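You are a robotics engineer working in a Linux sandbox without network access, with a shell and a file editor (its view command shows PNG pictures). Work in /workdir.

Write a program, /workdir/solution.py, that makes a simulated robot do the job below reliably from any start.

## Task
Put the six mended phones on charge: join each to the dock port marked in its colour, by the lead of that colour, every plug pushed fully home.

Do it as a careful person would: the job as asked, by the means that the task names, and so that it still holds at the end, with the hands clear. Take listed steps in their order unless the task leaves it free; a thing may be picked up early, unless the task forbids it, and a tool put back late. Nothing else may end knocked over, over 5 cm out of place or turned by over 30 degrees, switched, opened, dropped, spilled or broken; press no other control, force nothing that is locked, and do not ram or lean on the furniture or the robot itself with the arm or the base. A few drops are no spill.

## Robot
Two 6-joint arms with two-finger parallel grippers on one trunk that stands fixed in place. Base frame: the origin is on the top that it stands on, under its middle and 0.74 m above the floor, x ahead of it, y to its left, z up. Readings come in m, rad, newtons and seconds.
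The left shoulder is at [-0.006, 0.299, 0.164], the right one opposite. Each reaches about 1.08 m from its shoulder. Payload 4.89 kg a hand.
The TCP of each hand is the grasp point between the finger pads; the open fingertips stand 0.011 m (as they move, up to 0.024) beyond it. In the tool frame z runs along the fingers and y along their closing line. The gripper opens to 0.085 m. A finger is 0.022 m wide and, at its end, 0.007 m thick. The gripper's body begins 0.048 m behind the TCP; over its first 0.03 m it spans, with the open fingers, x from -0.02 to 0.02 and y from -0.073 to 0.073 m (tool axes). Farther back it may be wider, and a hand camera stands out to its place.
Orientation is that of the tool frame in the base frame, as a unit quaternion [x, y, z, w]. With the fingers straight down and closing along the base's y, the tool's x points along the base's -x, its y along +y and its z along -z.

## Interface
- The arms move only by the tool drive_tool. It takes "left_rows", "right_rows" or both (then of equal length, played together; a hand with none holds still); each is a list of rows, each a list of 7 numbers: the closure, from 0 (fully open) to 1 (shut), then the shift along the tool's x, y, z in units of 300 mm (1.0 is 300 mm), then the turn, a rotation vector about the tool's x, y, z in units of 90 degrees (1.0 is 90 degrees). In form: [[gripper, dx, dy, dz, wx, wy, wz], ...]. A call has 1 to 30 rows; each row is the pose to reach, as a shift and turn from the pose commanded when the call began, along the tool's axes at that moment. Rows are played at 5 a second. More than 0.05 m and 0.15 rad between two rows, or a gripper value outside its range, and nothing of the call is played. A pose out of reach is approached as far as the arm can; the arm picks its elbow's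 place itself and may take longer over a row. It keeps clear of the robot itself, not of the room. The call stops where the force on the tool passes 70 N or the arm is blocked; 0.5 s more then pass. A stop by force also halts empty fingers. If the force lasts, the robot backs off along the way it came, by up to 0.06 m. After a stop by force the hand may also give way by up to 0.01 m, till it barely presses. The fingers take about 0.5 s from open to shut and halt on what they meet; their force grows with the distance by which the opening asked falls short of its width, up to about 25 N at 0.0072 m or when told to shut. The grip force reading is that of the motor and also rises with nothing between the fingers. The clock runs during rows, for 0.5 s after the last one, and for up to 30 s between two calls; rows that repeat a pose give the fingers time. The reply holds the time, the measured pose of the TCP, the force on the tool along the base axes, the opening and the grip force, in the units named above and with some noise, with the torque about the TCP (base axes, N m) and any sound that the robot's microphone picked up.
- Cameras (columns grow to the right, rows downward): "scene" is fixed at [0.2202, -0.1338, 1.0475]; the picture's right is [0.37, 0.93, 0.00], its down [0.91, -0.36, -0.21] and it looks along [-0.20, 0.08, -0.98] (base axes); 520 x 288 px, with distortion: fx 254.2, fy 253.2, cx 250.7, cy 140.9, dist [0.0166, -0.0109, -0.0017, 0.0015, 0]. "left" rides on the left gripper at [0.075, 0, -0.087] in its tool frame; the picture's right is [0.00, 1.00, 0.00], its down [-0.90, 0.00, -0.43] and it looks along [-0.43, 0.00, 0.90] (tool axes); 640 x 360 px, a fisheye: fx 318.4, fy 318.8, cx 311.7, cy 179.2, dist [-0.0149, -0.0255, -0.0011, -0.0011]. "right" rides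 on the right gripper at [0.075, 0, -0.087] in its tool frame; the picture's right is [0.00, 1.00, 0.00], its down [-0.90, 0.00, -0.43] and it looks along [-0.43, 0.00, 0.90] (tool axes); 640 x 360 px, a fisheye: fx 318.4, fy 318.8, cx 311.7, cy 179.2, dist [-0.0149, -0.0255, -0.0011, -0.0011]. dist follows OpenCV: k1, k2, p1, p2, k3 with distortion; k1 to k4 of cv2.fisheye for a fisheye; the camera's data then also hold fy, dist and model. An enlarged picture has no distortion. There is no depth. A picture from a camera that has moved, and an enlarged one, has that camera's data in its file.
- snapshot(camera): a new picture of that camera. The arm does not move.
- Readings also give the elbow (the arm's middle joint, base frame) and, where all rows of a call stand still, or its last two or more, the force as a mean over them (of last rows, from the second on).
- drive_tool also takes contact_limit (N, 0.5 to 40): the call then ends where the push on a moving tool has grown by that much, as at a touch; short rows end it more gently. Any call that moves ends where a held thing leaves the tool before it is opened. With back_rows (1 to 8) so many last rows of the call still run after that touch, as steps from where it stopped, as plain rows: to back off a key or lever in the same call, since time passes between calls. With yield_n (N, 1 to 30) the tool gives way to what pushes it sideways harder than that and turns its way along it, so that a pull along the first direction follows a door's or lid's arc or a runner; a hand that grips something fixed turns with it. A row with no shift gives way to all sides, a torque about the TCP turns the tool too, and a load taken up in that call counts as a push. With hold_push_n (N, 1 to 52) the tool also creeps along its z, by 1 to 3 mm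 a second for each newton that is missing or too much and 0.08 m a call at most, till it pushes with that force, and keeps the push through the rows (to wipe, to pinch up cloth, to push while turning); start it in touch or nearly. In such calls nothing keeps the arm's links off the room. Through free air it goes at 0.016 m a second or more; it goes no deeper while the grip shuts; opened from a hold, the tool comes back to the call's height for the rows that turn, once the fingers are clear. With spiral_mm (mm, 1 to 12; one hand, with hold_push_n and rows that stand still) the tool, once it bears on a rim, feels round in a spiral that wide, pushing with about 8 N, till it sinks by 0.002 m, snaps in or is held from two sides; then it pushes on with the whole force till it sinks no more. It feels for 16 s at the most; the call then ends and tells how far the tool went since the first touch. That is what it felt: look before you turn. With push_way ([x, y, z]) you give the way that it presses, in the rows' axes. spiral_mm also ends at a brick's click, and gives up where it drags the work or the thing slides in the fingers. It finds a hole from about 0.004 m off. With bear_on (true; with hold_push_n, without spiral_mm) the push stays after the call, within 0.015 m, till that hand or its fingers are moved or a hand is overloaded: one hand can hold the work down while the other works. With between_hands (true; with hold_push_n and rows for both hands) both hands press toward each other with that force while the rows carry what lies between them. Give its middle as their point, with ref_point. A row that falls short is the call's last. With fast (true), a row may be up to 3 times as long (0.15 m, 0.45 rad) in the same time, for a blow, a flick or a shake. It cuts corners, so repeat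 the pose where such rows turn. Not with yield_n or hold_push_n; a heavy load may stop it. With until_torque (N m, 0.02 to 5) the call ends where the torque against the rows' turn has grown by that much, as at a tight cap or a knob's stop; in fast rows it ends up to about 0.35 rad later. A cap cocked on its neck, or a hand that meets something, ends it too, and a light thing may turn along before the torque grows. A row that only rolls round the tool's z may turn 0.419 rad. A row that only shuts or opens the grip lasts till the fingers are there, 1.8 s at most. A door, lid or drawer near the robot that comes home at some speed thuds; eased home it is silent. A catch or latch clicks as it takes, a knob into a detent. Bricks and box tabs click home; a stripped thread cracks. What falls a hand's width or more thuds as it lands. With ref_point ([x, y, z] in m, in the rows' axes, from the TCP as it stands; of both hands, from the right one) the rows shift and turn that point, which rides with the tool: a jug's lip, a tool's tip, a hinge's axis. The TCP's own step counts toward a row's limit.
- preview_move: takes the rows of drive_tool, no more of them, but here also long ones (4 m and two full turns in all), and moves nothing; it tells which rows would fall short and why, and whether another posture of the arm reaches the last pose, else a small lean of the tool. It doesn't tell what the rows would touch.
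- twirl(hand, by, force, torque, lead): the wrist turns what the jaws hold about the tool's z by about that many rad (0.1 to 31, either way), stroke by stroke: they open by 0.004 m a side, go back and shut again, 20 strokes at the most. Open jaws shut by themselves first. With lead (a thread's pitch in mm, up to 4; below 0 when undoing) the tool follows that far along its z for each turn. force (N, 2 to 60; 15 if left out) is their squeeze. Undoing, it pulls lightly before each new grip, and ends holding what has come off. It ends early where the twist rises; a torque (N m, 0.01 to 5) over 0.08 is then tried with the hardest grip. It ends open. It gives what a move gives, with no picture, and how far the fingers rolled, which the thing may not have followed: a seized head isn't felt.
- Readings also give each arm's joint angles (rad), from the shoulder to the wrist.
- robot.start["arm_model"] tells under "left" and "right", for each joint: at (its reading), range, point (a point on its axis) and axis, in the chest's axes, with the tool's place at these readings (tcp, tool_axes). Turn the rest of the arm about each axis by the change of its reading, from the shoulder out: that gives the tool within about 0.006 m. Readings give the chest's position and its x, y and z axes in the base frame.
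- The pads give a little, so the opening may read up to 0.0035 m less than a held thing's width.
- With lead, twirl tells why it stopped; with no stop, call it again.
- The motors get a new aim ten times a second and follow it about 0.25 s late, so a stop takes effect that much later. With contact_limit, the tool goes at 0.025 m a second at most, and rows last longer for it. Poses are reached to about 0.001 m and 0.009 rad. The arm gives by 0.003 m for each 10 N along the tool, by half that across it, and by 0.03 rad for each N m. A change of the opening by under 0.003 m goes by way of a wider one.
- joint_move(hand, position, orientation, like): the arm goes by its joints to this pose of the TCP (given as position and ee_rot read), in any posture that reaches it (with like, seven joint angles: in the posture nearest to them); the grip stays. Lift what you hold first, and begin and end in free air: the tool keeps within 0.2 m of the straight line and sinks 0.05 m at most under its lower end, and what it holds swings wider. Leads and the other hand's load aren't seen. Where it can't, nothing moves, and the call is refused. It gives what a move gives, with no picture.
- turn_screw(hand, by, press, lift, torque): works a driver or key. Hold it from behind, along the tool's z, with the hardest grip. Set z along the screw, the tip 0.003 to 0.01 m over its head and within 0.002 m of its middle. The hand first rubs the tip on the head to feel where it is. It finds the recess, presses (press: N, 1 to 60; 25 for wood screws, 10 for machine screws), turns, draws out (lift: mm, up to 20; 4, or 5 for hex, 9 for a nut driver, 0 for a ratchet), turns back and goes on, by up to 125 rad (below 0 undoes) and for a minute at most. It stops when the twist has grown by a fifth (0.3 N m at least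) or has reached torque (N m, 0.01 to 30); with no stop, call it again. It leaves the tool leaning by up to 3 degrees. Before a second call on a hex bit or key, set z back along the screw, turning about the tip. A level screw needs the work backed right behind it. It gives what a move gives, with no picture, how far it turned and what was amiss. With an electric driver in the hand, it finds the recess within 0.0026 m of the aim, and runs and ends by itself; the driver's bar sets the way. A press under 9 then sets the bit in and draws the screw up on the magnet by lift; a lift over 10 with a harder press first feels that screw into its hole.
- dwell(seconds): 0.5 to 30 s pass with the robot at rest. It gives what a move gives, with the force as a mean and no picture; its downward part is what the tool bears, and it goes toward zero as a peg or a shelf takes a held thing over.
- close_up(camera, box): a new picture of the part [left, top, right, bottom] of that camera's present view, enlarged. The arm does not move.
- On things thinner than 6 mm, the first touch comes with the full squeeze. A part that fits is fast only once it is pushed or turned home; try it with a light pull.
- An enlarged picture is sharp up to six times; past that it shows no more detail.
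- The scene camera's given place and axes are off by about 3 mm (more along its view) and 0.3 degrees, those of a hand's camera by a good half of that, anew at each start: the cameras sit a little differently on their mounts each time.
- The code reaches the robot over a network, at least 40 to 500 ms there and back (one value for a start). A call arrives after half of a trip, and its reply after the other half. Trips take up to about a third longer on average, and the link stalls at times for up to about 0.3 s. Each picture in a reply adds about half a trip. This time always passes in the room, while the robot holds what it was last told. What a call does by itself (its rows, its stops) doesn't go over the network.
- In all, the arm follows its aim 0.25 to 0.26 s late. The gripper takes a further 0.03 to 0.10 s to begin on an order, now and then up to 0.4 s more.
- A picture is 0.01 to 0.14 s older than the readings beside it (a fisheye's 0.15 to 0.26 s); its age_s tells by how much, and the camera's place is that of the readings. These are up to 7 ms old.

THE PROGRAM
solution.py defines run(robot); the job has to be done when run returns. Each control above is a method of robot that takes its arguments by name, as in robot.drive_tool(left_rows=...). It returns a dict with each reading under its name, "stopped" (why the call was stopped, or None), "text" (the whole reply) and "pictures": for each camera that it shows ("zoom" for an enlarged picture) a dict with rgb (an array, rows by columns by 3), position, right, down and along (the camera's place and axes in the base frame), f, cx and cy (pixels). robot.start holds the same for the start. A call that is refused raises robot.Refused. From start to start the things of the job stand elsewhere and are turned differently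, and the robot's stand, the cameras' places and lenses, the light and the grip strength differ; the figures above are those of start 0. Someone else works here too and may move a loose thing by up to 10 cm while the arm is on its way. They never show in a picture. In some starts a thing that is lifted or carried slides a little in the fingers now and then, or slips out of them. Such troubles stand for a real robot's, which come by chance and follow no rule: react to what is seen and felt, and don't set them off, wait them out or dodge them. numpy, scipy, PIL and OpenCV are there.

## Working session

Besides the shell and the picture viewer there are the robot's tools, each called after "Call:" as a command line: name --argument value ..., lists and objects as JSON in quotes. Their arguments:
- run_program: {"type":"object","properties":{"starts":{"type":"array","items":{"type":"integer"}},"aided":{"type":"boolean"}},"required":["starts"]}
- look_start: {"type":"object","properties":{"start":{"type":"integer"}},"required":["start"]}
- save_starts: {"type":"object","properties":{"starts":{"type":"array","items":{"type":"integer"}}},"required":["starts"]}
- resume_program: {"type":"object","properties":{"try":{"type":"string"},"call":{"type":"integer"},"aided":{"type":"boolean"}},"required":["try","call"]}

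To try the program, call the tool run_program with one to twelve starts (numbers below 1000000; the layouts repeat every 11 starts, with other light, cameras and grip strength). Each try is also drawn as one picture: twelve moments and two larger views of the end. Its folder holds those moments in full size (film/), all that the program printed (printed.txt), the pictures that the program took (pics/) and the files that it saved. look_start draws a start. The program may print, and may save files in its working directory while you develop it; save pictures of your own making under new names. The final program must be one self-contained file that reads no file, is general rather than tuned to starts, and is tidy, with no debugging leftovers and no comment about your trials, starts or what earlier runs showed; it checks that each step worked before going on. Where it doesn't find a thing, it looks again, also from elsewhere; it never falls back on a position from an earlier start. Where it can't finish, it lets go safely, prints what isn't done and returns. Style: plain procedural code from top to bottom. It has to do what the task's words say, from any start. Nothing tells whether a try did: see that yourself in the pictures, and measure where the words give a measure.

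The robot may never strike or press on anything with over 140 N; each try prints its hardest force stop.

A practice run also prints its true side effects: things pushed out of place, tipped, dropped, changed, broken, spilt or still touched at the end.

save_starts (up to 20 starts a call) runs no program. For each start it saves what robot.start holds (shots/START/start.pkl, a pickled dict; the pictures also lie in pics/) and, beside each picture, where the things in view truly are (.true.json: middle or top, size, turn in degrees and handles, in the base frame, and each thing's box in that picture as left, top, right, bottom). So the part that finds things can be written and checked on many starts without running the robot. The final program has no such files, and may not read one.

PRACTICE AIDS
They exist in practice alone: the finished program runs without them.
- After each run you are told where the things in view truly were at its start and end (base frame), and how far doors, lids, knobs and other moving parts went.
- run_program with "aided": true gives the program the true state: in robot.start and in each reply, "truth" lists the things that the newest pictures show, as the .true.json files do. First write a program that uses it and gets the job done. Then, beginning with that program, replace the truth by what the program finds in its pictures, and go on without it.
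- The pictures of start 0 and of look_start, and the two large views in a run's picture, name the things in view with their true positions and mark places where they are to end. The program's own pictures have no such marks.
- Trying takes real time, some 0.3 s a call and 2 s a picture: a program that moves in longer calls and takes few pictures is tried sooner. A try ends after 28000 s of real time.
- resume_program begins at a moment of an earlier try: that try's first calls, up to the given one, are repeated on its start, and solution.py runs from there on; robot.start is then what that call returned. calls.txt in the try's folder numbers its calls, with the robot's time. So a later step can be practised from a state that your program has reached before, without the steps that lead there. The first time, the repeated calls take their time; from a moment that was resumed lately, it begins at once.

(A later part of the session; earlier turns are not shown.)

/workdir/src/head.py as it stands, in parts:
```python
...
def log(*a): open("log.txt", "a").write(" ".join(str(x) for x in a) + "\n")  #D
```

```bash
cd /workdir && cat src/camera.py
```

```text
def mounted(view, mount):
    """The view with its camera put right by a shift and a turn in the tool frame."""
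    spin = view["tool"] @ Rotation.from_rotvec(mount[3:]).as_matrix() @ view["tool"].T
    axes = np.array([view["right"], view["down"], view["along"]]) @ spin.T
    return dict(view, eye=np.array(view["position"]) + view["tool"] @ mount[:3], axes=axes)


def project(view, points):
    local = (np.asarray(points, float) - view["eye"]) @ view["axes"].T
    flat, depth = local[..., :2], local[..., 2:]
    if view.get("model") == "fisheye":
        radius = np.linalg.norm(flat, axis=-1, keepdims=True) + 1e-12
        angle = np.minimum(np.arctan2(radius, depth), 1.3)
        flat = flat / radius * angle * np.polyval([*view["dist"][::-1], 1], angle ** 2)
    else:
        flat = flat / np.maximum(depth, 1e-3)
    return flat * [view["f"], view.get("fy", view["f"])] + [view["cx"], view["cy"]]


def sample(image, pixels):
    pixels = pixels.astype(np.float32)
    return cv2.remap(image, pixels[..., 0], pixels[..., 1], cv2.INTER_LINEAR, borderMode=cv2.BORDER_REPLICATE)


def grid(corner, row_step, column_step, shape):
    rows, columns = np.indices(shape)
    return corner + rows[..., None] * row_step + columns[..., None] * column_step


def ramp(value, low, high):
    return np.clip((value - low) / (high - low), 0, 1)


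def take(hand, point=None, half=50):
    """A picture from the hand: the whole view, or the part round a point enlarged."""
    arm = JOB[hand]
    place, axes = measured(hand)
    if point is None:
        picture = JOB["robot"].snapshot(camera=hand)["pictures"][hand]
    else:
        middle = project(arm["lens"], axes.T @ (point - place))
        middle = np.clip(middle, half, np.array(arm["lens"]["rgb"].shape[1::-1]) - half).round().astype(int)
        box = [*(middle - half).tolist(), *(middle + half).tolist()]
        reply = JOB["robot"].close_up(camera=hand, box=box)
        picture = reply["pictures"]["zoom"]
        if reply.get("truth"): JOB["truth"] = reply["truth"]  #D
    view = mounted(dict(picture, tool=axes, tcp=place), arm["mount"])
    view["balanced"] = (view["rgb"] / arm["cast"]).astype(np.float32)
    JOB["count"] = JOB.get("count", 0) + 1; log("    view", JOB["count"]); pickle.dump(dict({k: v for k, v in view.items() if k not in ("balanced", "rgb")}, png=cv2.imencode(".jpg", view["rgb"][..., ::-1], [1, 97])[1], cast=arm["cast"], truth=JOB.get("truth"), hand=hand), open("v%03d.pkl" % JOB["count"], "wb"))  #D
    return view


def colourness(rgb, colour):
    """About 1 on things of that colour and 0 elsewhere; for white, a log brightness."""
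    light = rgb.mean(axis=-1) + 4
    a, b = rgb[..., 0] - (rgb[..., 1] + rgb[..., 2]) / 2, (rgb[..., 1] - rgb[..., 2]) * 0.866
    if colour == "white":
        return ((np.log(light) - 3 * np.maximum(np.hypot(a, b) / light - 0.12, 0)) / 0.3).astype(np.float32)
    hue, saturation = np.radians(COLOURS[colour][0]), COLOURS[colour][1]
    value = a * np.cos(hue) + b * np.sin(hue) - np.abs(b * np.cos(hue) - a * np.sin(hue))
    return np.clip(value / light / saturation, 0, 1).astype(np.float32)


def colour_masks(rgb, step):
    """Where each colour lies in a plan view with pixels of that size."""
    rgb = cv2.GaussianBlur(rgb, (0, 0), 0.0005 / step)
    masks = {colour: colourness(rgb, colour) > 0.4 for colour in COLOURS if colour != "white"}
    light = rgb.mean(axis=-1)
    bare = ~ndimage.binary_dilation(np.any(list(masks.values()), axis=0), iterations=int(0.003 / step))
    bare &= light > 0.6 * np.median(light)
    bench = cv2.medianBlur(np.where(bare, light, np.median(light)).clip(0, 255).astype(np.uint8), int(0.022 / step) * 2 + 1)
    masks["white"] = colourness(rgb, "white") > np.log(1.17 * bench + 4) / 0.3
    return masks


def rim_corners(view, guess, kind, span):
    """Find a port near the guess: how well it matches, and the corners of its outline in the picture.

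    A dock port shows as a bright rim on the dark face, a phone's port as a dark slot in a lighter rim."""
    step, across = 0.0001, JOB["across"]
    size = np.array(PLUGS[kind]["rim"]) / step
    shape = (2 * span / step + size[::-1] + 20).astype(int)
    corner = guess - (UP * shape[0] + across * shape[1]) * step / 2
    face = sample(view["balanced"], project(view, grid(corner, UP * step, across * step, shape)))
    grey = ndimage.gaussian_filter(face.min(axis=2) if kind == "large" else face.mean(axis=2), 0.7)
    band = RIM_BAND / step
    flanks = {-band / 2: 1, band / 2: -1} if kind == "large" else {0: 1}
    best = (-1.0,)
    for scale in np.arange(0.9, 1.11, 0.025):
        half = size * scale / 2
        reach = (half + (band / 2 + 5 if kind == "large" else band)).astype(int)
        columns, rows = (np.abs(np.arange(-r, r + 1)) for r in reach)
        shape = sum(-rise * np.outer(ramp(half[1] + at - rows, -0.5, 0.5), ramp(half[0] + at - columns, -0.5, 0.5))
                    for at, rise in flanks.items())
        _, match, _, spot = cv2.minMaxLoc(cv2.matchTemplate(grey, shape.astype(np.float32), cv2.TM_CCOEFF_NORMED))
        if match > best[0]:
            best = (match, spot + reach, half)
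    match, middle, half = best
    edges = np.zeros((2, 2))
    for axis in (0, 1):
        run = middle[1 - axis] + np.linspace(-1, 1, 31) * (half[1 - axis] - band - 1)
        for end, sign in enumerate((-1, 1)):
            for at, rise in flanks.items():
                line = middle[axis] + sign * (half[axis] + at + np.arange(-3, 3.01, 0.1))
                spots = np.broadcast_arrays(line[:, None], run[None])
                profile = ndimage.map_coordinates(grey, spots if axis else spots[::-1], order=3).mean(axis=1)
                edges[axis, end] += line[np.argmax(rise * np.gradient(profile))] / len(flanks)
    return match, project(view, [corner + (across * column + UP * row) * step for column in edges[0] for row in edges[1]])


def rim_model(middle, kind):
    width, height = PLUGS[kind]["rim"]
    return np.array([middle + JOB["across"] * a * width / 2 + UP * b * height / 2 for a in (-1, 1) for b in (-1, 1)])


def plug_parts(kind):
    """Points on a plug's body, strain relief and metal tip; the origin is the middle of the body's front."""
    body, tip = np.array(PLUGS[kind]["body"]), np.array(PLUGS[kind]["tip"])
    signs = np.array([[a, b, c] for a in (-1, 1) for b in (-1, 1) for c in (-1, 1)])
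    ball = np.array([[a, b, c] for a in (0, 0.4, 1) for b in (0, 0.4, 1) for c in (0, 0.4, 1) if max(a, b, c) == 1])
    ball = ball / np.linalg.norm(ball, axis=1, keepdims=True) * 0.0013
    circle = np.array([[0, np.cos(a), np.sin(a)] for a in np.arange(16) * np.pi / 8])
    return ((signs[:, None] * (body / 2 - 0.0013 + ball)).reshape(-1, 3) - [body[0] / 2, 0, 0],
            np.r_[circle * 0.00265 - [body[0], 0, 0], circle * 0.0021 - [body[0] + 0.008, 0, 0]],
            signs * (tip - [0.0008, 0, 0]) / 2 + [tip[0] / 2 - 0.0004, 0, 0])


def outline(view, parts, place, axes):
    """A plug's outline from this view: its points in the plug's frame, their outward directions in the
    picture (pixels a metre) and the part that each belongs to."""
    scale = view["f"] / ((place - view["eye"]) @ view["axes"][2])
    hulls, rings = [], []
    for cloud in parts:
        pixels = project(view, place + cloud @ axes.T).astype(np.float32)
        order = cv2.convexHull(pixels, returnPoints=False).ravel()
        hulls.append(pixels[order])
        ring = np.c_[cloud, pixels][np.r_[order, order[0]]]
        arc = np.r_[0, np.cumsum(np.linalg.norm(np.diff(ring[:, 3:], axis=0), axis=1))]
        at = np.arange(0, arc[-1], 0.001 * scale)
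        ring = np.array([np.interp(at, arc, column) for column in ring.T]).T
        along = np.roll(ring[:, 3:], -1, axis=0) - np.roll(ring[:, 3:], 1, axis=0)
        rings.append(np.c_[ring, along[:, ::-1] * [1, -1] / np.linalg.norm(along, axis=1, keepdims=True) * scale])
    rows = []
    for part, ring in enumerate(rings):
        cover = hulls[1 if part == 0 else 0]
        seen = np.array([cv2.pointPolygonTest(cover, spot, True) < -0.0006 * scale for spot in ring[:, 3:5].tolist()])
        if part == 1:
            seen &= ring[:, 0] > parts[1][:, 0].min() + 0.0004
        rows.append(np.c_[ring[seen], np.full(seen.sum(), part)])
    rows = np.concatenate(rows)
    return rows[:, :3], rows[:, 5:7], rows[:, 7]


def edge_maps(view, colour, place, blur):
    scale = view["f"] / ((place - view["eye"]) @ view["axes"][2])
    maps = colourness(view["balanced"], colour), np.log(view["balanced"].mean(axis=-1) + 8) / 0.3
    return [cv2.GaussianBlur(image, (0, 0), max(blur * scale, 0.7)) for image in maps]


def outline_fit(view, maps, colour, shape, places, axes, reach):
    """For each pose of a plug, from 0 to 1, how well its outline lies on the edges in the picture."""
    points, outward, part = shape
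    pixels = project(view, places[:, None] + points @ np.swapaxes(axes, -1, -2))
    tint, light = (sample(image, pixels - outward * reach) - sample(image, pixels + outward * reach) for image in maps)
    if colour == "white":
        tint = np.where((points[:, 0] > -0.001) & (part == 0), np.abs(tint), tint)
    return np.average(np.tanh(1.5 * np.where(part == 2, np.abs(light), tint)), axis=1, weights=np.where(part == 2, 0.3, 1))


def climb(fit, start, steps):
    """Search round the start for the best fit, in ever finer steps."""
    offsets = np.stack(np.meshgrid(*[np.arange(-2, 3) * step for step in steps]), axis=-1).reshape(-1, len(steps))
    for fineness in (1, 0.6, 0.35, 0.2, 0.1):
        trials = start + offsets * fineness
        scores = fit(trials)
        start = trials[np.argmax(scores)]
    return start, float(scores.max())


def fit_lying(view, colour, kind, middle, roll, floor, maps):
    """The best pose of a plug that lies flat or on its side with its body near this middle."""
    parts = plug_parts(kind)
    length, width, height = PLUGS[kind]["body"]
    middle = np.array([*middle[:2], floor + (width if roll else height) / 2])
    shifts = np.array([[along + length / 2, side, 0] for along in np.arange(-4, 5) * 0.0016 for side in (-0.0013, 0, 0.0013)])
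    rough = []
    for yaw in np.arange(24) * np.pi / 12:
        axes, places = turn(yaw, 0, roll), middle + shifts @ turn(yaw).T
        scores = outline_fit(view, maps[0], colour, outline(view, parts, places[13], axes), places, axes, 0.0016)
        rough.append((scores.max(), yaw, places[np.argmax(scores)] - axes[:, 0] * length / 2))
    first = max(rough)
    fits = []

    def poses(trials):
        axes = Rotation.from_euler("ZX", np.c_[trials[:, 2], np.full(len(trials), roll)]).as_matrix()
        return middle + trials * [1, 1, 0] + axes[:, :, 0] * length / 2, axes

    for _, yaw, middle in (first, max(other for other in rough if np.cos(other[1] - first[1]) < 0)):
        found = np.array([0, 0, yaw])
        for images, reach, steps in ((maps[0], 0.0012, (0.0007, 0.0007, 0.05)), (maps[1], 0.0007, (0.0003, 0.0003, 0.02))):
            shape = outline(view, parts, *(column[0] for column in poses(found[None])))
            found, score = climb(lambda trials: outline_fit(view, images, colour, shape, *poses(trials), reach), found, steps)
        fits.append({"kind": kind, "place": poses(found[None])[0][0], "yaw": wrap(found[2]), "roll": roll, "score": score})
    return max(fits, key=lambda fit: fit["score"])


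def plan_view(views, points):
    """The pictures laid on these points, each point taken from the view that has it nearest its middle."""
    pixels = [project(view, points) for view in views]
    off = np.array([np.abs(spots / view["rgb"].shape[1::-1] - 0.5).max(axis=-1) for view, spots in zip(views, pixels)])
    source = off.argmin(axis=0)
    rgb = np.choose(source[..., None], [sample(view["balanced"], spots) for view, spots in zip(views, pixels)])
    return rgb, np.where(off.min(axis=0) < 0.5, source, -1)


def find_plugs(views, source, points, mask, colour):
    """The plugs of one colour among the thick places of its mask in a plan view, by kind."""
    step = np.linalg.norm(points[1, 0] - points[0, 0])
    floor = points[0, 0, 2] - PLAN_HEIGHT
    mask = mask & (source >= 0)
    thick = ndimage.gaussian_filter(ndimage.distance_transform_edt(mask) * step, 0.002 / step)
    fits, maps = {kind: [None] for kind in PLUGS}, {}
    for _ in range(6 if colour == "white" else 4):
        cell = np.unravel_index(np.argmax(thick), thick.shape)
        if thick[cell] < 0.002:
            break
        thick[np.linalg.norm(points - points[cell], axis=-1) < 0.016] = 0
        view = views[source[cell]]
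        if source[cell] not in maps:
            maps[source[cell]] = [edge_maps(view, colour, points[cell], blur) for blur in (0.0006, 0.0003)]
        for roll in (0.0, np.pi / 2):
            for kind in PLUGS:
                fit = fit_lying(view, colour, kind, points[cell], roll, floor, maps[source[cell]])
                spine = fit["place"] - np.linspace(0.003, 0.019, 9)[:, None] * turn(fit["yaw"])[:, 0]
                cells = (spine - points[0, 0]) @ np.c_[points[1, 0] - points[0, 0], points[0, 1] - points[0, 0]] / step ** 2
                fit["score"] *= ndimage.map_coordinates(mask * 1.0, cells.T, order=1).mean() * (0.9 if roll else 1)
                fits[kind].append(fit)
            if max(fits[kind][-1]["score"] for kind in PLUGS) > 0.72:
                break
    log("      ", colour, {k: [(np.round(f["place"][:2], 3).tolist(), round(float(f["score"]), 2), round(f["roll"])) for f in v if f and f["score"] > 0.35] for k, v in fits.items()})  #D
    pairs = [(large, small) for large in fits["large"] for small in fits["small"]
             if not (large and small and np.linalg.norm(body_middle(large) - body_middle(small)) < 0.011)]
    pair = max(pairs, key=lambda pair: sum(fit["score"] if fit else 0.5 for fit in pair))
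    return {fit["kind"]: fit for fit in pair if fit}


def body_middle(plug):
    return plug["place"] - turn(plug["yaw"])[:, 0] * PLUGS[plug["kind"]]["body"][0] / 2


def fit_placed(view, colour, kind, place, axes, spread, held):
    """Refine a plug's pose: its shift along its axes and its pitch, each expected within the spread given.

    The pads cover the sides of a held plug a little; of a plug in its port the front is left out."""
    body, relief, tip = plug_parts(kind)
    parts = (body * [1, 1 - 0.0005 * held / PLUGS[kind]["body"][1], 1], relief, tip)
    pivot = np.array([PLUGS[kind]["body"][0] / 2, 0, 0])

    def poses(trials):
        pitched = Rotation.from_euler("Y", trials[:, 3:]).as_matrix()
        return place + (trials[:, :3] - pivot + pitched @ pivot) @ axes.T, axes @ pitched

    def fit(trials):
        return outline_fit(view, maps, colour, shape, *poses(trials), reach) - 0.01 * ((trials / spread) ** 2).sum(axis=1)

    levels = [(edge_maps(view, colour, place, blur), reach, share)
              for blur, reach, share in ((0.0008, 0.0016, 1), (0.0004, 0.0009, 0.5), (0.0002, 0.0005, 0.25))]
    fits = []
    for first in range(len(levels)):
        found = np.zeros(4)
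        for maps, reach, share in levels[first:]:
            shape = outline(view, parts, *(column[0] for column in poses(found[None])))
            shape = [column[held | (shape[0][:, 0] < -0.005)] for column in shape]
            found, score = climb(fit, found, np.array(spread) * share)
        fits.append((poses(found[None])[0][0], float(found[3]), score))
    return max(fits, key=lambda found: found[2])
```

```bash
cd /workdir && cat src/dock.py; cat fl.py raw.sh sv.py dev.py build.sh; ls runs runs/018* | head -60
```

```text
def spot(depth, side, height):
    """A point in the dock's frame: behind its face, along it to the left, and above the bench."""
    return JOB["face"] + JOB["inward"] * depth + JOB["across"] * side + UP * height


def in_dock_frame(points):
    return (np.asarray(points) - JOB["face"]) @ turn(JOB["yaw"])


def balance(hand, view):
    """Take the camera's colour cast from the grey bench."""
    bench = grid(np.array([0.1, -0.3, 0]), np.array([0.002, 0, 0]), np.array([0, 0.002, 0]), (40, 300))
    rgb = sample(view["rgb"], project(view, bench)).reshape(-1, 3) + 1.0
    JOB[hand]["cast"] = np.median(rgb / rgb.mean(axis=1, keepdims=True), axis=0)
    view["balanced"] = (view["rgb"] / JOB[hand]["cast"]).astype(np.float32)


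def find_face(view):
    """The line of the dock's face, from the near ends of the coloured phones."""
    points = grid(np.array([0.08, -0.42, PHONE_TOP - 0.008]), np.array([0.001, 0, 0]), np.array([0, 0.001, 0]), (350, 840))
    rgb = plan_view([view], points)[0]
    ends = []
    for colour in [colour for colour in COLOURS if colour != "white"]:
        mask = cv2.morphologyEx((colourness(rgb, colour) > 0.5).astype(np.uint8), cv2.MORPH_OPEN, np.ones((15, 25)))
        count, labels, boxes, _ = cv2.connectedComponentsWithStats(mask)
        blobs = [n for n in range(1, count) if 50 < boxes[n, 2] < 115 and boxes[n, 4] > 1500]
        if blobs:
            blob = labels == min(blobs, key=lambda n: boxes[n, 1])
            near = blob.any(axis=1).argmax()
            column = int(np.nonzero(blob[near:near + 30])[1].mean())
            ends.append(points[int(np.median(blob[:, column - 10:column + 11].argmax(axis=0))), column])
    if len(ends) < 4:
        return False
    ends = np.array(ends)
    slope = np.median([(a[0] - b[0]) / (a[1] - b[1]) for a in ends for b in ends if a[1] > b[1]])
    JOB["yaw"] = -np.arctan(slope)
    JOB["inward"], JOB["across"] = turn(JOB["yaw"]).T[:2]
    JOB["face"] = np.array([np.median(ends[:, 0] - slope * ends[:, 1]), 0, 0])
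    return True


def colour_band(view, colour, corner, row_step, rows, width):
    """Where along the dock a patch of that colour and width stands out most, and by how much."""
    strip = sample(view["balanced"], project(view, grid(corner, row_step, JOB["across"] * 0.001, (rows, 760))))
    profile = np.percentile(np.log(strip.min(axis=2) + 20) if colour == "white" else colourness(strip, colour), 65, axis=0)
    beside = ndimage.minimum_filter1d(ndimage.uniform_filter1d(profile, 4), 12)
    beside = np.maximum(np.roll(beside, width // 2 + 7), np.roll(beside, -width // 2 - 7))
    inside = ndimage.uniform_filter1d(profile, width)
    score = inside - (beside if colour == "white" else np.median(profile))
    return (np.argmax(score) - 380) * 0.001, float(score.max())


def find_ports(view):
    """Roughly where each colour's dock port (by its label) and phone port (by the phone) lie."""
    ports = {}
    for colour in COLOURS:
        label, marked = colour_band(view, colour, spot(0, -0.38, LABEL_HEIGHT - 0.009), UP * 0.001, 15, 36)
        phone, seen = colour_band(view, colour, spot(0.012, -0.38, PHONE_TOP - 0.003), JOB["inward"] * 0.001, 20, 74)
        log("  ports", colour, round(label, 3), round(marked, 2), round(phone, 3), round(seen, 2))  #D
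        if min(marked, seen) < 0.15:
            return False
        ports[colour] = {"large": spot(0, label, PORT_HEIGHT["large"]), "small": spot(0, phone, PORT_HEIGHT["small"])}
    for kind in PLUGS:
        if np.diff(sorted(in_dock_frame(port[kind])[1] for port in ports.values())).min() < 0.05:
            return False
    sides = [in_dock_frame(port["small"])[1] for port in ports.values()]
    JOB["ports"], JOB["ends"] = ports, {"left": max(sides) + 0.07, "right": min(sides) - 0.1}
    return True


def survey_dock(hand):
    """Balance the hand's camera and, the first time, find the dock and its ports."""
    for x, y, z, pitch in ((0.18, 0, 0.22, -0.14), (0.17, -0.04, 0.2, -0.2), (0.19, 0.04, 0.25, -0.1), (0.16, 0, 0.3, 0)):
        if travel(hand, pose([x, y, z], 0, pitch), opening=0.085):
            view = take(hand)
            balance(hand, view)
            if "ports" in JOB or find_face(view) and find_ports(view):
                return view
    return None


def sight_port(hand, port, kind, count, span):
    """Up to that many pictures of a port from different sides, each with the corners of its outline."""
    sightings = []
    for yaw, pitch, roll, back, height in ((0, -0.26, -0.42, 0.005, 0.1), (0, -0.26, 0.42, 0.005, 0.1), (0, -0.26, 0, 0.02, 0.17),
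                                           (0.5, 0, 0, 0.025, 0.088), (-0.5, 0, 0, 0.025, 0.088)):
        angles = (JOB["yaw"] + yaw, pitch, roll)
        if len(sightings) < count and travel(hand, pose(port + turn(*angles) @ [-back, 0, height], *angles), opening=0.05, detour=not sightings):
            view = take(hand, port, 50 if span < 0.015 else 80)
            match, corners = rim_corners(view, port, kind, span)
            log("  rim", round(match, 2))  #D
            if match > 0.65:
                sightings.append((view, corners))
    return sightings


def calibrate(hand):
    """Find how the camera really sits on the hand, from views of one dock port from several sides."""
    ports = sorted((port["large"] for port in JOB["ports"].values()), key=lambda port: abs(port[1] + 0.03 * SIDE[hand]))
    for port in ports[:3]:
        sightings = sight_port(hand, port, "large", 5, 0.012)
        if len(sightings) < 4:
            continue

        def misfit(x):
            errors = [(project(mounted(view, x[:6]), rim_model(x[6:], "large")) - corners).ravel() for view, corners in sightings]
            return np.r_[np.concatenate(errors) / 0.7, x[:3] / 0.003, x[3:6] / 0.004]

        fit = least_squares(misfit, np.r_[np.zeros(6), port], x_scale=0.001, loss="soft_l1", f_scale=2)
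        log("  mount", hand, fit.x * 1000, np.std(fit.fun[:-6]) * 0.7)  #D
        if np.std(fit.fun[:-6]) < 4:
            JOB[hand]["mount"] = fit.x[:6]
            JOB["face"] = spot(in_dock_frame(fit.x[6:])[0], 0, 0)
            return True
    return False


def locate_port(hand, colour, kind):
    """Measure a port from two sides, and check the colour of its label or phone."""
    guess = JOB["ports"][colour][kind]
    for count, span in ((2, 0.008), (3, 0.02)):
        sightings = sight_port(hand, guess, kind, count, span)
        if len(sightings) < 2:
            continue

        def misfit(x):
            errors = [(project(view, x[:3] + (rim_model(x[:3], kind) - x[:3]) * (1 + x[3])) - corners).ravel() for view, corners in sightings]
            return np.r_[np.concatenate(errors) / 0.7, x[3] / 0.01]

        fit = least_squares(misfit, np.r_[guess, 0], x_scale=0.001, loss="soft_l1", f_scale=2)
        port, view = fit.x[:3], sightings[0][0]
        mark = port + (UP * (LABEL_HEIGHT - PORT_HEIGHT["large"]) if kind == "large" else JOB["inward"] * 0.01 + UP * 0.005)
        patch = grid(mark - JOB["across"] * 0.012 - UP * 0.002, UP * 0.001, JOB["across"] * 0.001, (5, 25))
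        patch = sample(view["balanced"], project(view, patch))
        tints = {name: np.percentile(colourness(patch, name), 65) for name in COLOURS if name != "white"}
        tints["white"] = 0.15
        log("  port", colour, kind, fit.x * 1000, round(float(np.std(fit.fun)) * 0.7, 2), max(tints, key=tints.get), np.round(list(tints.values()), 2))  #D
        if np.std(fit.fun) < 5 and abs(port[2] - PORT_HEIGHT[kind]) < 0.006 and max(tints, key=tints.get) == colour:
            JOB["ports"][colour][kind] = port
            return True
    return False
import sys,glob,re
# one line per step
for d in sorted(glob.glob('/workdir/runs/'+sys.argv[1]+'*')):
    allsteps=len(sys.argv)>2; out=[]; cur=None; v=0; seq=[]
    for l in open(d+'/log.txt'):
        l=re.sub(r'np.float64\(([-0-9.]{1,5})[0-9e-]*\)',r'\1',l.rstrip())
        if l.startswith('    view'): v=int(l.split()[1])
        elif l.startswith('STEP'):
            m=re.findall(r"'(\w+)'",l); cur=['v%d'%v, ' '.join(m) ]
            if 'None' in l: out.append('  v%d END lost %s'%(v,m))
        elif l.startswith('  look'):
            m=re.match(r'  look \w+ \w+ \[\s*(\S+)\s+(\S+)\s+\S+\s*\] (\S+) (\S+) (\S+) \((\S+),.*?\) (.*)',l); cur.append('v%d look(%.0f,%.0f,%.0f°%s s%s c%s)'%(v,float(m[1]),float(m[2]),float(m[3]),' SIDE' if float(m[4]) else '',m[5],m[6]))
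        elif l.startswith(('  short','  no reach','  note')): cur and cur.append(l.strip())
        elif l.startswith('  grip'): cur.append('v%d grip'%v+re.sub(r'\s+',' ',l.split('->')[1].split('[(')[0].replace('[]','')))
        elif l.startswith(('  touch','  pushed')): cur.append(' '.join(l.split('[')[0].split()))
        elif 'heard' in l and 'snap' not in l: (cur or out).append('v%d '%v+l[l.index("['"):][:70])
        elif 'stopped' in l and 'changed by' not in l and 'sank' not in l and cur: cur.append(l[l.index('stopped'):][:90])
        elif l.startswith(('DONE','FAILED')):
            m=re.findall(r"'(\w+)'",l); seq.append(m[0][0].upper()+m[1][0]+m[2][0]+('' if m[3]=='port' else '>')+('!' if l[0]=='F' else ''))
            odd=l[0]=='F' or any('heard' in c or 'stopped' in c or 'pushed False' in c or 'note' in c for c in cur) or any(c.startswith('short') and float(c.split()[1])>2 for c in cur)
            if odd or allsteps: out.append('  '+l[0]+' '+' | '.join(cur))
            cur=None
    print(d.split('/')[-1],' '.join(seq)); 
    if out: print('\n'.join(out))
#!/bin/bash
# raw log from view $2 for $3 lines
awk -v V=$2 -v N=$3 '/^    view/{if($2==V) on=1} on&&n++<N' /workdir/runs/$1/log.txt | grep -v "preview every\|^      " | sed 's/  */ /g; s/np.float64(\([0-9.]\{1,6\}\)[0-9]*)/\1/g; s/ real [0-9.]*//; s/stopped in row//; s/the force on the tool changed by as much.*/TOUCH/; s/; the command.*\[/ [/' | cut -c1-${4:-170}
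from dev import *
import sys
# usage: sv.py run cols size n n n...
run,cols,size=sys.argv[1],int(sys.argv[2]),int(sys.argv[3]); L=[]
for n in sys.argv[4:]:
    r=run
    if ':' in n: r,n=n.split(':')
    v=ldv(r,int(n)); im=cv2.resize(np.ascontiguousarray(v['rgb'][::-1,::-1]),(size*v['rgb'].shape[1]//v['rgb'].shape[0],size),interpolation=cv2.INTER_AREA)
    cv2.putText(im,n,(4,16),0,0.55,(255,255,0),2); L.append(im)
mont('a',L,cols,None,False)
import glob,os,json
exec(''.join(open('/workdir/src/%s.py'%n).read() for n in ('head','const','motion','camera','dock','skills','plan') if os.path.exists('/workdir/src/%s.py'%n)))
from cam import show,mont
log=print
JOB['across']=np.array([0,1.,0]); JOB['inward']=np.array([1.,0,0]); JOB['yaw']=0.; JOB['face']=np.array([0.2197,0,0])
def things(v):
    t=v.get('truth') or []; t=t['things'] if isinstance(t,dict) else t
    return {x['name']:x for x in t}
def old(s,n,mount=np.zeros(6),cast=np.ones(3)):
    c=pickle.load(open('%s/%s.pkl'%(s,n),'rb')); c['tool']=c['R']; c=mounted(c,mount); c['balanced']=(c['rgb']/cast).astype(np.float32); return c
def ldv(s,n):
    c=pickle.load(open('%s/v%03d.pkl'%(glob.glob('/workdir/runs/'+s+'*')[0],n),'rb')); c['rgb']=cv2.imdecode(c['png'],1)[...,::-1].copy(); c['balanced']=(c['rgb']/c['cast']).astype(np.float32); return c
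def draw(v,kind,place,axes,im=None):
    im=v['rgb'].copy() if im is None else im
    P,N,part=outline(v,plug_parts(kind),place,axes)
    for p in project(v,place+P@axes.T): cv2.circle(im,tuple(np.round(p).astype(int).tolist()),1,(255,0,255),-1)
    return im
def cmp(fit,t):
    b,tp=PLUGS[fit['kind']]['body'][0],PLUGS[fit['kind']]['tip'][0]; f=turn(fit['yaw'])
    c=fit['place']+f[:,0]*(tp-b-0.008)/2
    return np.round(f.T@(c-t['centre'])*1000,1)[:2].tolist(),round(float(np.degrees(wrap(fit['yaw']-np.radians(t['yaw']+90))))),round(fit['score'],2),fit['roll']
#!/bin/bash
cd /workdir; cat src/{head,const,motion,camera,dock,skills,plan}.py > solution.py
if [ "$1" = final ]; then grep -v '#D$' solution.py > s.tmp; mv s.tmp solution.py; fi
python -m py_compile solution.py && (python -m pyflakes solution.py 2>/dev/null; wc -l solution.py)
runs:
002_start1
003_start0
004_start0
005_start0
006_start0
007_start0
008_start0
009_start0
010_start0
011_start0
012_start0
013_start0
014_start1
014_start2
014_start5
015_start5
016_start0
016_start3
017_start0
017_start3
018_start0
018_start1
018_start10
018_start2
018_start3
018_start4
018_start5
018_start6
018_start7
018_start8
018_start9

runs/018_start0:
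calls.txt
film
film.png
log.txt
pics
printed.txt
solution.py
v001.pkl
v002.pkl
v003.pkl
v004.pkl
v005.pkl
v006.pkl
v007.pkl
v008.pkl
v009.pkl
v010.pkl
v011.pkl
v012.pkl
v013.pkl
v014.pkl
v015.pkl
v016.pkl
v017.pkl
v018.pkl
v019.pkl
```

```bash
cd /workdir && python fl.py 018_start0 all | cut -c1-330; python fl.py 018_start3 all | cut -c1-330; ls runs/018_start3/film
```

```text
018_start0 Lpl> Rrl> Rgl Lwl Lbl Lpl Ryl Rrl Rws! Rys Rgs Lws Lps! Lbs Rrs Lps! Lps! Lps!
  D v9 | left purple large aside | v10 look(144,-79,10° s0.86 c0.0) | short -0.4
  D v13 | right red large aside | v20 look(162,10,-11° s0.85 c0.0) | short -0.5
  D v23 | right green large port | v26 look(189,-161,29° s0.87 c0.0) | short 0.9 | v27 grip [ 18.7525 -0.1575 -21.8147] 0.1 0.81  | touch 1.9 | pushed True 11.0
  D v30 | left white large port | v33 look(113,-253,25° s0.88 c0.0) | short -0.1 | v34 grip [ 18.4187 0.4725 -20.7414] 1.7 0.81  | touch 2.6 | pushed True 9.4
  D v37 | left blue large port | v40 look(145,136,-9° s0.86 c0.0) | short -0.2 | v41 grip [ 20.0725 0.455 -21.0996] 2.6 0.8  | touch 0.8 | pushed True 9.9
  D v44 | left purple large port | v47 look(342,378,4° s0.84 c0.0) | short 0.8 | v48 grip [ 16.4691 0.35 -22.578 ] 5.7 0.8  | touch 2.1 | pushed True 10.5
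  D v51 | right yellow large port | v54 look(134,231,-20° s0.86 c0.0) | short 0.1 | v55 grip [ 18.2071 0. -20.5812] 1.8 0.74  | touch 0.7 | pushed True 10.2
  D v58 | right red large port | v61 look(345,-420,7° s0.84 c0.0) | short -0.3 | v62 grip [ 17.9413 -0.0875 -20.8011] 4.4 0.79  | touch 2.3 | pushed True 10.3
  F v65 | right white small port | v68 look(180,-111,-61° s0.97 c0.0) | short 1.3
  D v71 | right yellow small port | v74 look(165,139,-75° s0.88 c0.0) | short 1.5 | v75 grip [ 14.7263 -0. -22.8401] 2.3 0.79  | touch 1.6 | pushed True 6.7
  D v75 | right green small port | v78 look(195,60,-2° s0.87 c0.0) | short 0.2 | v79 grip [ 14.5977 -0.0175 -21.6068] 2.1 0.85  | touch 0.6 | pushed True 7.9
  D v79 | left white small port | v82 look(185,-107,-56° s0.96 c0.0) | short -0.5 | v83 grip [ 14.4377 -0.35 -23.0729] 0.7 0.67  | touch 0.8 | pushed True 6.1
  F v83 | left purple small port | v86 look(187,-193,2° s0.87 c0.0) | short 0.2
  D v89 | left blue small port | v92 look(157,-38,43° s0.84 c0.0) | short -0.4 | v93 grip [ 14.5025 0.5425 -22.1332] 5.7 0.82  | touch 2.3 | pushed True 6.2
  D v93 | right red small port | v96 look(158,230,42° s0.85 c0.0) | short 1.3 | v97 grip [ 16.1472 -0.14 -23.2556] 6.4 0.81  | touch 2.9 | pushed True 8.6
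  F v97 | left purple small port | v100 look(190,-188,4° s0.87 c0.070) | short 11.1
  F v103 | left purple small port | v106 look(191,-187,4° s0.87 c0.002) | short 6.5
  F v109 | left purple small port | v112 look(190,-187,4° s0.87 c0.005) | short 7.7
  v115 END lost []
018_start3 Lpl> Lwl Lpl Lrl> Lgl Lbl Ryl Lrl Lws! Lys Lps! Lgs Rws! Rbs Rrs Rws Lps
  D v9 | left purple large aside | v10 look(108,-91,-1° s0.86 c0.0) | short 0.8
  D v13 | left white large port | v16 look(195,-267,16° s0.98 c0.0) | short 0.4 | v17 grip [ 17.197 0.315 -20.9902] -3.5 0.83  | touch 0.4 | pushed True 10.3
  D v20 | left purple large port | v23 look(342,378,6° s0.84 c0.0) | short -0.1 | v24 grip [ 17.0696 0.595 -21.1888] 3.4 0.79  | touch 2.2 | pushed True 10.0
  D v27 | left red large aside | v28 look(143,14,-21° s0.87 c0.0) | short 0.2
  D v31 | left green large port | v34 look(124,-182,-4° s0.86 c0.800) | short 2.8 | v35 grip [ 17.1219 0.1925 -24.0581] 2.6 0.82  | touch 0.7 | pushed True 11.1
  D v38 | left blue large port | v41 look(160,148,21° s0.87 c0.0) | short -0.4 | v42 grip [ 17.1479 0.385 -20.271 ] 0.1 0.77  | touch 2.0 | pushed True 9.9
  D v45 | right yellow large port | v59 look(166,256,26° s0.85 c0.0) | short 0.6 | v60 grip [ 17.3716 -0.6825 -21.0905] 1.3 0.72  | touch 2.0 | pushed True 10.7
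  D v63 | left red large port | v66 look(341,379,6° s0.85 c0.0) | short -0.4 | v67 grip [ 18.0703 0.6037 -20.6384] 3.2 0.79  | touch -0.2 | pushed True 10.2
  F v70 | left white small port | v73 look(172,-116,-66° s0.92 c0.0) | short 4.6
  D v76 | left yellow small port | v79 look(172,148,-67° s0.87 c0.0) | short -0.2 | v80 grip [ 16.463 0.2013 -20.4996] 3.4 0.75  | touch -2.5 | pushed True 6.8
  F v80 | left purple small port | v83 look(186,-188,5° s0.87 c0.0) | short -0.4 | stopped in row 3 (left hand): the held thing left the tool; the commanded pose is now the 
  D v86 | left green small port | v89 look(186,76,8° s0.86 c0.102) | short -0.3 | v90 grip [ 14.1762 0.0875 -24.6028] 3.9 0.75  | touch 1.1 | pushed True 7.6
  F v90 | right white small port | v93 look(172,-117,-66° s0.93 c0.0) | short 18.6
  D v96 | right blue small port | v99 look(159,-30,33° s0.87 c0.0) | short -0.1 | v100 grip [ 15.116 -0.2625 -21.9937] 5.6 0.8  | touch 2.1 | pushed True 8.6
  D v100 | right red small port | v103 look(160,228,41° s0.85 c0.0) | short 0.1 | v104 grip [ 14.2132 -0.42 -22.0032] 5.4 0.8  | touch 1.7 | pushed True 6.2
  D v104 | right white small port | v107 look(173,-117,-66° s0.92 c0.0) | short 3.6 | v108 grip [ 15.6159 -0.21 -23.1024] 1.0 0.67  | touch -2.3 | pushed True 7.5
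  D v108 | left purple small port | v111 look(186,-185,8° s0.87 c0.0) | short -0.2 | v112 grip [ 14.8737 0.0875 -24.957 ] 3.4 0.75  | touch 2.1 | pushed True 9.1
00_0s.png
01_39s.png
02_80s.png
03_117s.png
04_166s.png
05_236s.png
06_331s.png
07_461s.png
08_634s.png
09_748s.png
10_878s.png
11_1014s.png
```

View /workdir/runs/018_start3/film.png

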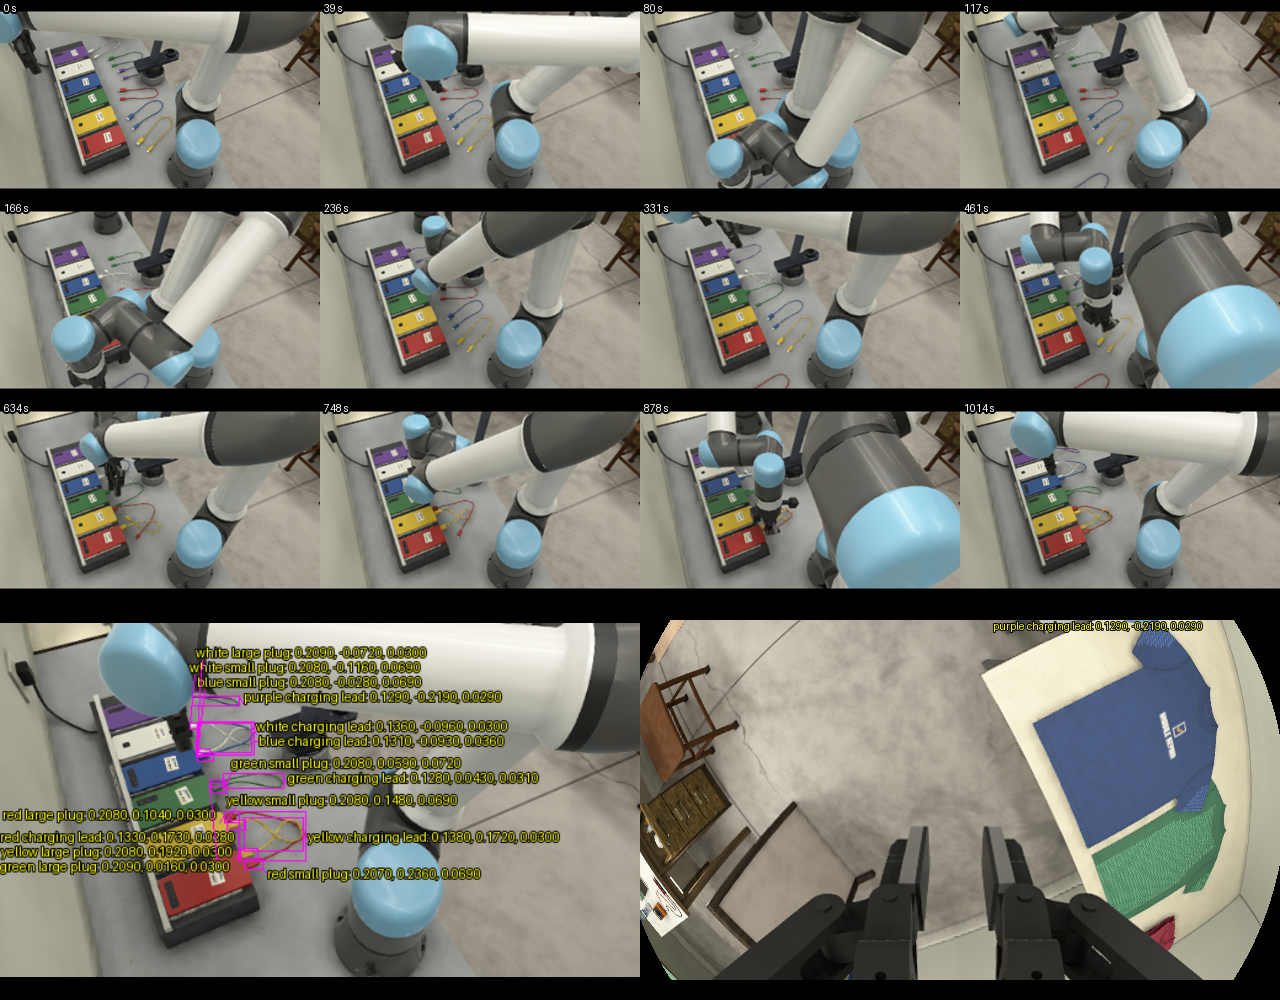

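```bash
cd /workdir && python sv.py 018_start0 3 420 63 64 65 68 74 86 && ./raw.sh 018_start0 68 16; ./raw.sh 018_start0 86 14
```

```text
 view 68
 look white small [ 179.8 -111.2 3.5] -60.8 0.0 0.97 (0.0, 0.0218, 0.0) [([0.179, -0.111, 0.004], -151.0, 90)]
 r [ 0.1737 -0.1099 0.118 ] [-61. 0. 11.] err [ 1.2 -0.5 -0.3] F [-0.6, 0.3, -0.2] w 0.0231 t 574.0 
 r [ 0.1737 -0.1099 0.0402] [-61. 0. 11.] err [-0.1 1. 0.3] F [0.4, -0.1, -0.4] w 0.0231 t 578.1 
 r [ 0.1737 -0.1099 0.0272] [-61. 0. 11.] err [-0.5 0.5 1.3] F [0.2, -0.8, 0.4] w 0.0231 t 580.9 
 short 1.3
 r [ 0.1737 -0.1099 0.0272] [-61. 0. 11.] err [-0.4 0.6 3.1] F [-1.1, -1.3, 7.5] w 0.0003 t 582.1 
 r [ 0.1737 -0.1099 0.0272] [-61. 0. 11.] err [-0.5 0.6 3.1] F [-0.3, 0.6, -1.1] w 0.0100 t 583.6 
 r [ 0.1732 -0.1093 0.128 ] [-61. 0. 11.] err [ 1.1 -1.4 -2.8] F [-0.2, -0.4, -0.7] w 0.0100 t 586.2 
FAILED ('right', 'white', 'small', 'port')
 r [ 0.2029 -0.1909 0.3 ] [ 0. 15. 0.] err [-1. -0.1 0.1] F [-1.5, -0.7, -0.7] w 0.0853 t 590.6 
 view 69
 view 86
 look purple small [ 187.4 -193.2 3.5] 2.0 0.0 0.87 (0.0, 0.0218, 0.0) []
 l [ 0.1827 -0.198 0.118 ] [-7. 0. 11.] err [ 0.5 -0.2 0.2] F [0.4, -0.5, 0.1] w 0.0275 t 751.7 
 l [ 0.1827 -0.198 0.0405] [-7. 0. 11.] err [ 0.5 -0.3 0.1] F [-1.1, 0.6, -1.0] w 0.0275 t 755.9 
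 l [ 0.1827 -0.198 0.0275] [-7. 0. 11.] err [0.2 0.1 0.2] F [0.7, 0.4, -0.2] w 0.0275 t 758.7 
 short 0.2
 l [ 0.1827 -0.198 0.0275] [-7. 0. 11.] err [ 0.3 -0.7 3.5] F [-1.4, -0.2, 6.8] w 0.0002 t 759.8 
 l [ 0.1827 -0.198 0.0275] [-7. 0. 11.] err [ 0.3 -0.6 3.6] F [-0.3, 0.3, -0.3] w 0.0102 t 761.4 
 l [ 0.183 -0.1986 0.128 ] [-7. -0. 11.] err [-0.2 -0.6 -3.4] F [0.5, -0.3, -0.5] w 0.0102 t 764.0 
FAILED ('left', 'purple', 'small', 'port')
```

View /workdir/v/a.png

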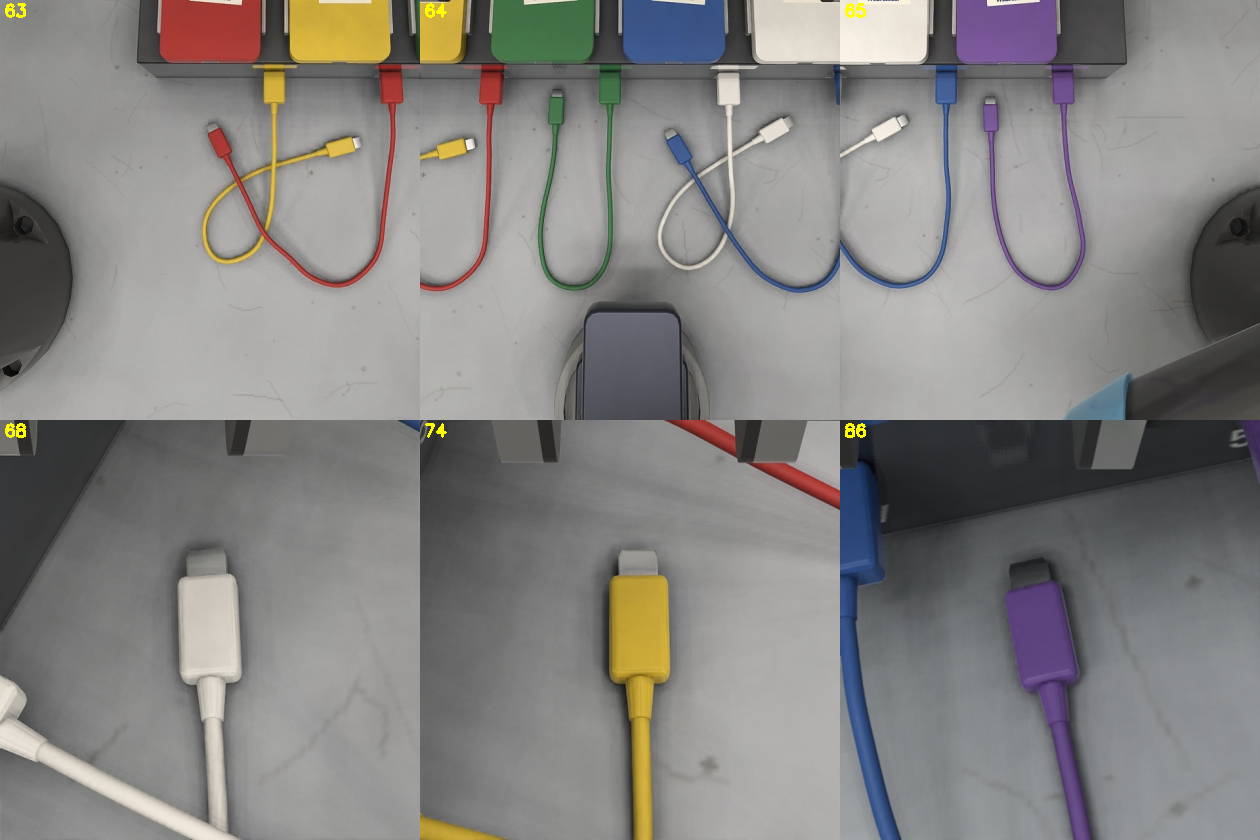

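```bash
cd /workdir && cat > st1.py <<'E'
import sys,glob,re
for d in sorted(glob.glob('/workdir/runs/'+sys.argv[1]+'*')):
    L=open(d+'/log.txt').read().split('\n'); look=None
    for i,l in enumerate(L):
        if l.startswith('  look'): look=re.match(r'  look (\w+) (\w+) \[\s*(\S+)\s+(\S+)\s+\S+\s*\] (\S+) (\S+)',l).groups()
        if l.startswith('  short'):
            a=re.search(r'\] \[\s*(\S+)\s+(\S+)\s+(\S+?)\s*\] err',L[i-1]).groups(); a=[float(x) for x in a]
            tw=a[0]-float(look[4]); w=re.search(r' w (\S+)',L[i+1])[1]
            if abs(tw)>3 or a[1] or a[2] or float(l.split()[1])>3: print(d[-2:],look[0][:3],look[1][0],'%.0f %.0f yaw %.0f'%tuple(map(float,look[2:5])),'tw %.0f p %.0f r %.0f'%(tw,a[1],a[2]),l.strip(),'w',w if float(l.split()[1])<4 else '')
E
python st1.py 018
```

```text
t0 gre l 189 -161 yaw 29 tw -9 p 0 r 0 short 0.9 w 0.0162
t0 whi s 180 -111 yaw -61 tw -0 p 0 r 11 short 1.3 w 0.0003
t0 whi s 185 -107 yaw -56 tw 0 p 0 r 11 short -0.5 w 0.0125
t0 pur s 187 -193 yaw 2 tw -9 p 0 r 11 short 0.2 w 0.0002
t0 pur s 190 -188 yaw 4 tw -26 p 0 r 20 short 11.1 w 
t0 pur s 191 -187 yaw 4 tw -26 p 0 r 20 short 6.5 w 
t0 pur s 190 -187 yaw 4 tw -26 p 0 r 20 short 7.7 w 
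t1 blu l 196 214 yaw 35 tw -26 p 0 r 0 short -0.7 w 0.0160
t1 red l 80 13 yaw -28 tw -0 p 0 r -11 short -0.0 w 0.0169
t1 whi s 174 -114 yaw -65 tw 0 p 0 r 11 short 0.2 w 0.0001
t1 gre s 190 70 yaw 2 tw -26 p 0 r 11 short -0.5 w 0.0001
t1 yel s 173 148 yaw -67 tw 26 p 0 r 0 short 0.8 w 0.0122
t1 whi s 180 -113 yaw -63 tw -0 p 0 r 11 short -0.3 w 0.0124
10 pur l 196 -156 yaw 37 tw -26 p 0 r 0 short 0.8 w 0.0163
10 blu l 184 201 yaw 37 tw -9 p 0 r 0 short 0.1 w 0.0161
10 whi s 183 -104 yaw -56 tw -0 p 0 r 11 short 0.2 w 0.0126
10 yel s 172 145 yaw -68 tw 0 p 0 r 0 short 14.7 w 
10 gre s 188 79 yaw 8 tw 0 p 0 r 11 short -0.3 w 0.0000
10 yel s 173 146 yaw -68 tw 26 p 0 r 0 short -0.1 w 0.0119
10 gre s 188 82 yaw 11 tw 0 p -17 r 0 short 0.2 w 0.0121
t2 yel s 170 142 yaw -69 tw 26 p 0 r 0 short -0.1 w 0.0121
t2 whi s 147 -159 yaw -82 tw -0 p 0 r 0 short 3.4 w 0.0121
t2 pur s 186 -189 yaw 4 tw 0 p 0 r 11 short -0.3 w 0.0125
t2 gre s 185 69 yaw -4 tw 26 p 0 r 0 short -0.2 w 0.0120
t3 whi s 172 -116 yaw -66 tw 17 p 0 r 0 short 4.6 w 
t3 yel s 172 148 yaw -67 tw 26 p 0 r 0 short -0.2 w 0.0120
t3 pur s 186 -188 yaw 5 tw 0 p 0 r 11 short -0.4 w 0.0000
t3 gre s 186 76 yaw 8 tw 0 p 0 r 11 short -0.3 w 0.0121
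t3 whi s 172 -117 yaw -66 tw 0 p 0 r 0 short 18.6 w 
t3 whi s 173 -117 yaw -66 tw 17 p 0 r 0 short 3.6 w 0.0118
t3 pur s 186 -185 yaw 8 tw 0 p 0 r 11 short -0.2 w 0.0123
t4 yel l 193 269 yaw 24 tw -8 p 0 r 0 short 0.3 w 0.0158
t4 whi s 173 -118 yaw -66 tw 18 p 0 r 0 short 9.3 w 
t4 gre s 186 77 yaw 9 tw 0 p 0 r 11 short -0.0 w 0.0123
t4 yel s 179 151 yaw -64 tw 0 p 0 r 11 short 0.1 w 0.0003
t4 yel s 188 157 yaw -57 tw -0 p 0 r 20 short -0.1 w 0.0000
t4 pur s 186 -191 yaw 2 tw -0 p 0 r 11 short 0.1 w 0.0000
t4 whi s 172 -118 yaw -66 tw 0 p 0 r 0 short 16.9 w 
t5 red l 192 18 yaw 25 tw -9 p 0 r 0 short 0.4 w 0.0160
t5 gre s 192 68 yaw 4 tw -26 p 0 r 11 short 0.9 w 0.0000
t5 whi s 169 -121 yaw -70 tw -0 p 0 r 0 short 8.8 w 
t5 yel s 173 144 yaw -68 tw 26 p 0 r 0 short 0.0 w 0.0119
t5 pur s 187 -193 yaw 1 tw -0 p 0 r 11 short -0.3 w 0.0001
t5 whi s 168 -121 yaw -71 tw 0 p 0 r 0 short 9.2 w 
t5 gre s 194 75 yaw 3 tw 0 p 0 r 11 short -0.0 w 0.0123
t5 whi s 170 -121 yaw -71 tw -0 p 0 r 0 short 12.0 w 
t5 whi s 168 -121 yaw -71 tw 0 p 0 r 0 short 12.5 w 
t6 whi s 173 -117 yaw -67 tw 26 p 0 r 0 short 1.2 w 0.0121
t6 yel s 182 153 yaw -59 tw 0 p 0 r 11 short 0.5 w 0.0002
t6 gre s 187 74 yaw 6 tw -0 p 0 r 11 short 0.2 w 0.0127
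t6 pur s 186 -191 yaw 3 tw 0 p 0 r 11 short 0.6 w 0.0000
t6 yel s 184 157 yaw -58 tw 0 p 0 r 11 short 0.2 w 0.0000
t6 pur s 187 -185 yaw 7 tw -26 p 0 r 20 short 5.8 w 
t7 yel s 166 139 yaw -74 tw -0 p 0 r 0 short 5.3 w 
t7 whi s 177 -110 yaw -66 tw -0 p 0 r 11 short 0.4 w 0.0129
t7 gre s 191 67 yaw 4 tw -26 p 0 r 11 short -0.0 w 0.0000
t7 gre s 194 74 yaw 4 tw -26 p 0 r 20 short 10.4 w 
t7 yel s 165 140 yaw -73 tw 0 p 0 r 0 short 4.7 w 
t8 whi l 171 -314 yaw -40 tw 0 p 0 r -11 short 0.0 w 0.0169
t8 yel s 174 146 yaw -68 tw 26 p 0 r 0 short -0.1 w 0.0119
t8 whi s 183 -105 yaw -59 tw 0 p 0 r 11 short -0.5 w 0.0124
t8 gre s 190 76 yaw 10 tw -26 p 0 r 20 short 9.1 w 
t8 gre s 189 76 yaw 10 tw 0 p 0 r 11 short 0.5 w 0.0004
t8 gre s 191 76 yaw 11 tw -25 p 0 r 20 short 7.8 w 
t8 gre s 190 76 yaw 11 tw -26 p 0 r 20 short 0.2 w 0.0001
t8 gre s 191 82 yaw 15 tw 0 p -17 r 0 short -0.6 w 0.0121
t9 pur l 199 -61 yaw 32 tw -26 p 0 r 0 short -0.5 w 0.0161
t9 whi l 86 -275 yaw -28 tw 0 p 0 r -11 short 0.3 w 0.0165
t9 yel s 172 145 yaw -66 tw 17 p 0 r 0 short 4.1 w 
t9 gre s 188 73 yaw 6 tw 0 p 0 r 11 short -0.1 w 0.0124
t9 yel s 172 146 yaw -67 tw -0 p 0 r 0 short 14.6 w 
t9 pur s 185 -190 yaw 3 tw -0 p 0 r 11 short 0.1 w 0.0000
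t9 red s 173 178 yaw 12 tw 0 p 0 r 0 short 5.4 w 
```

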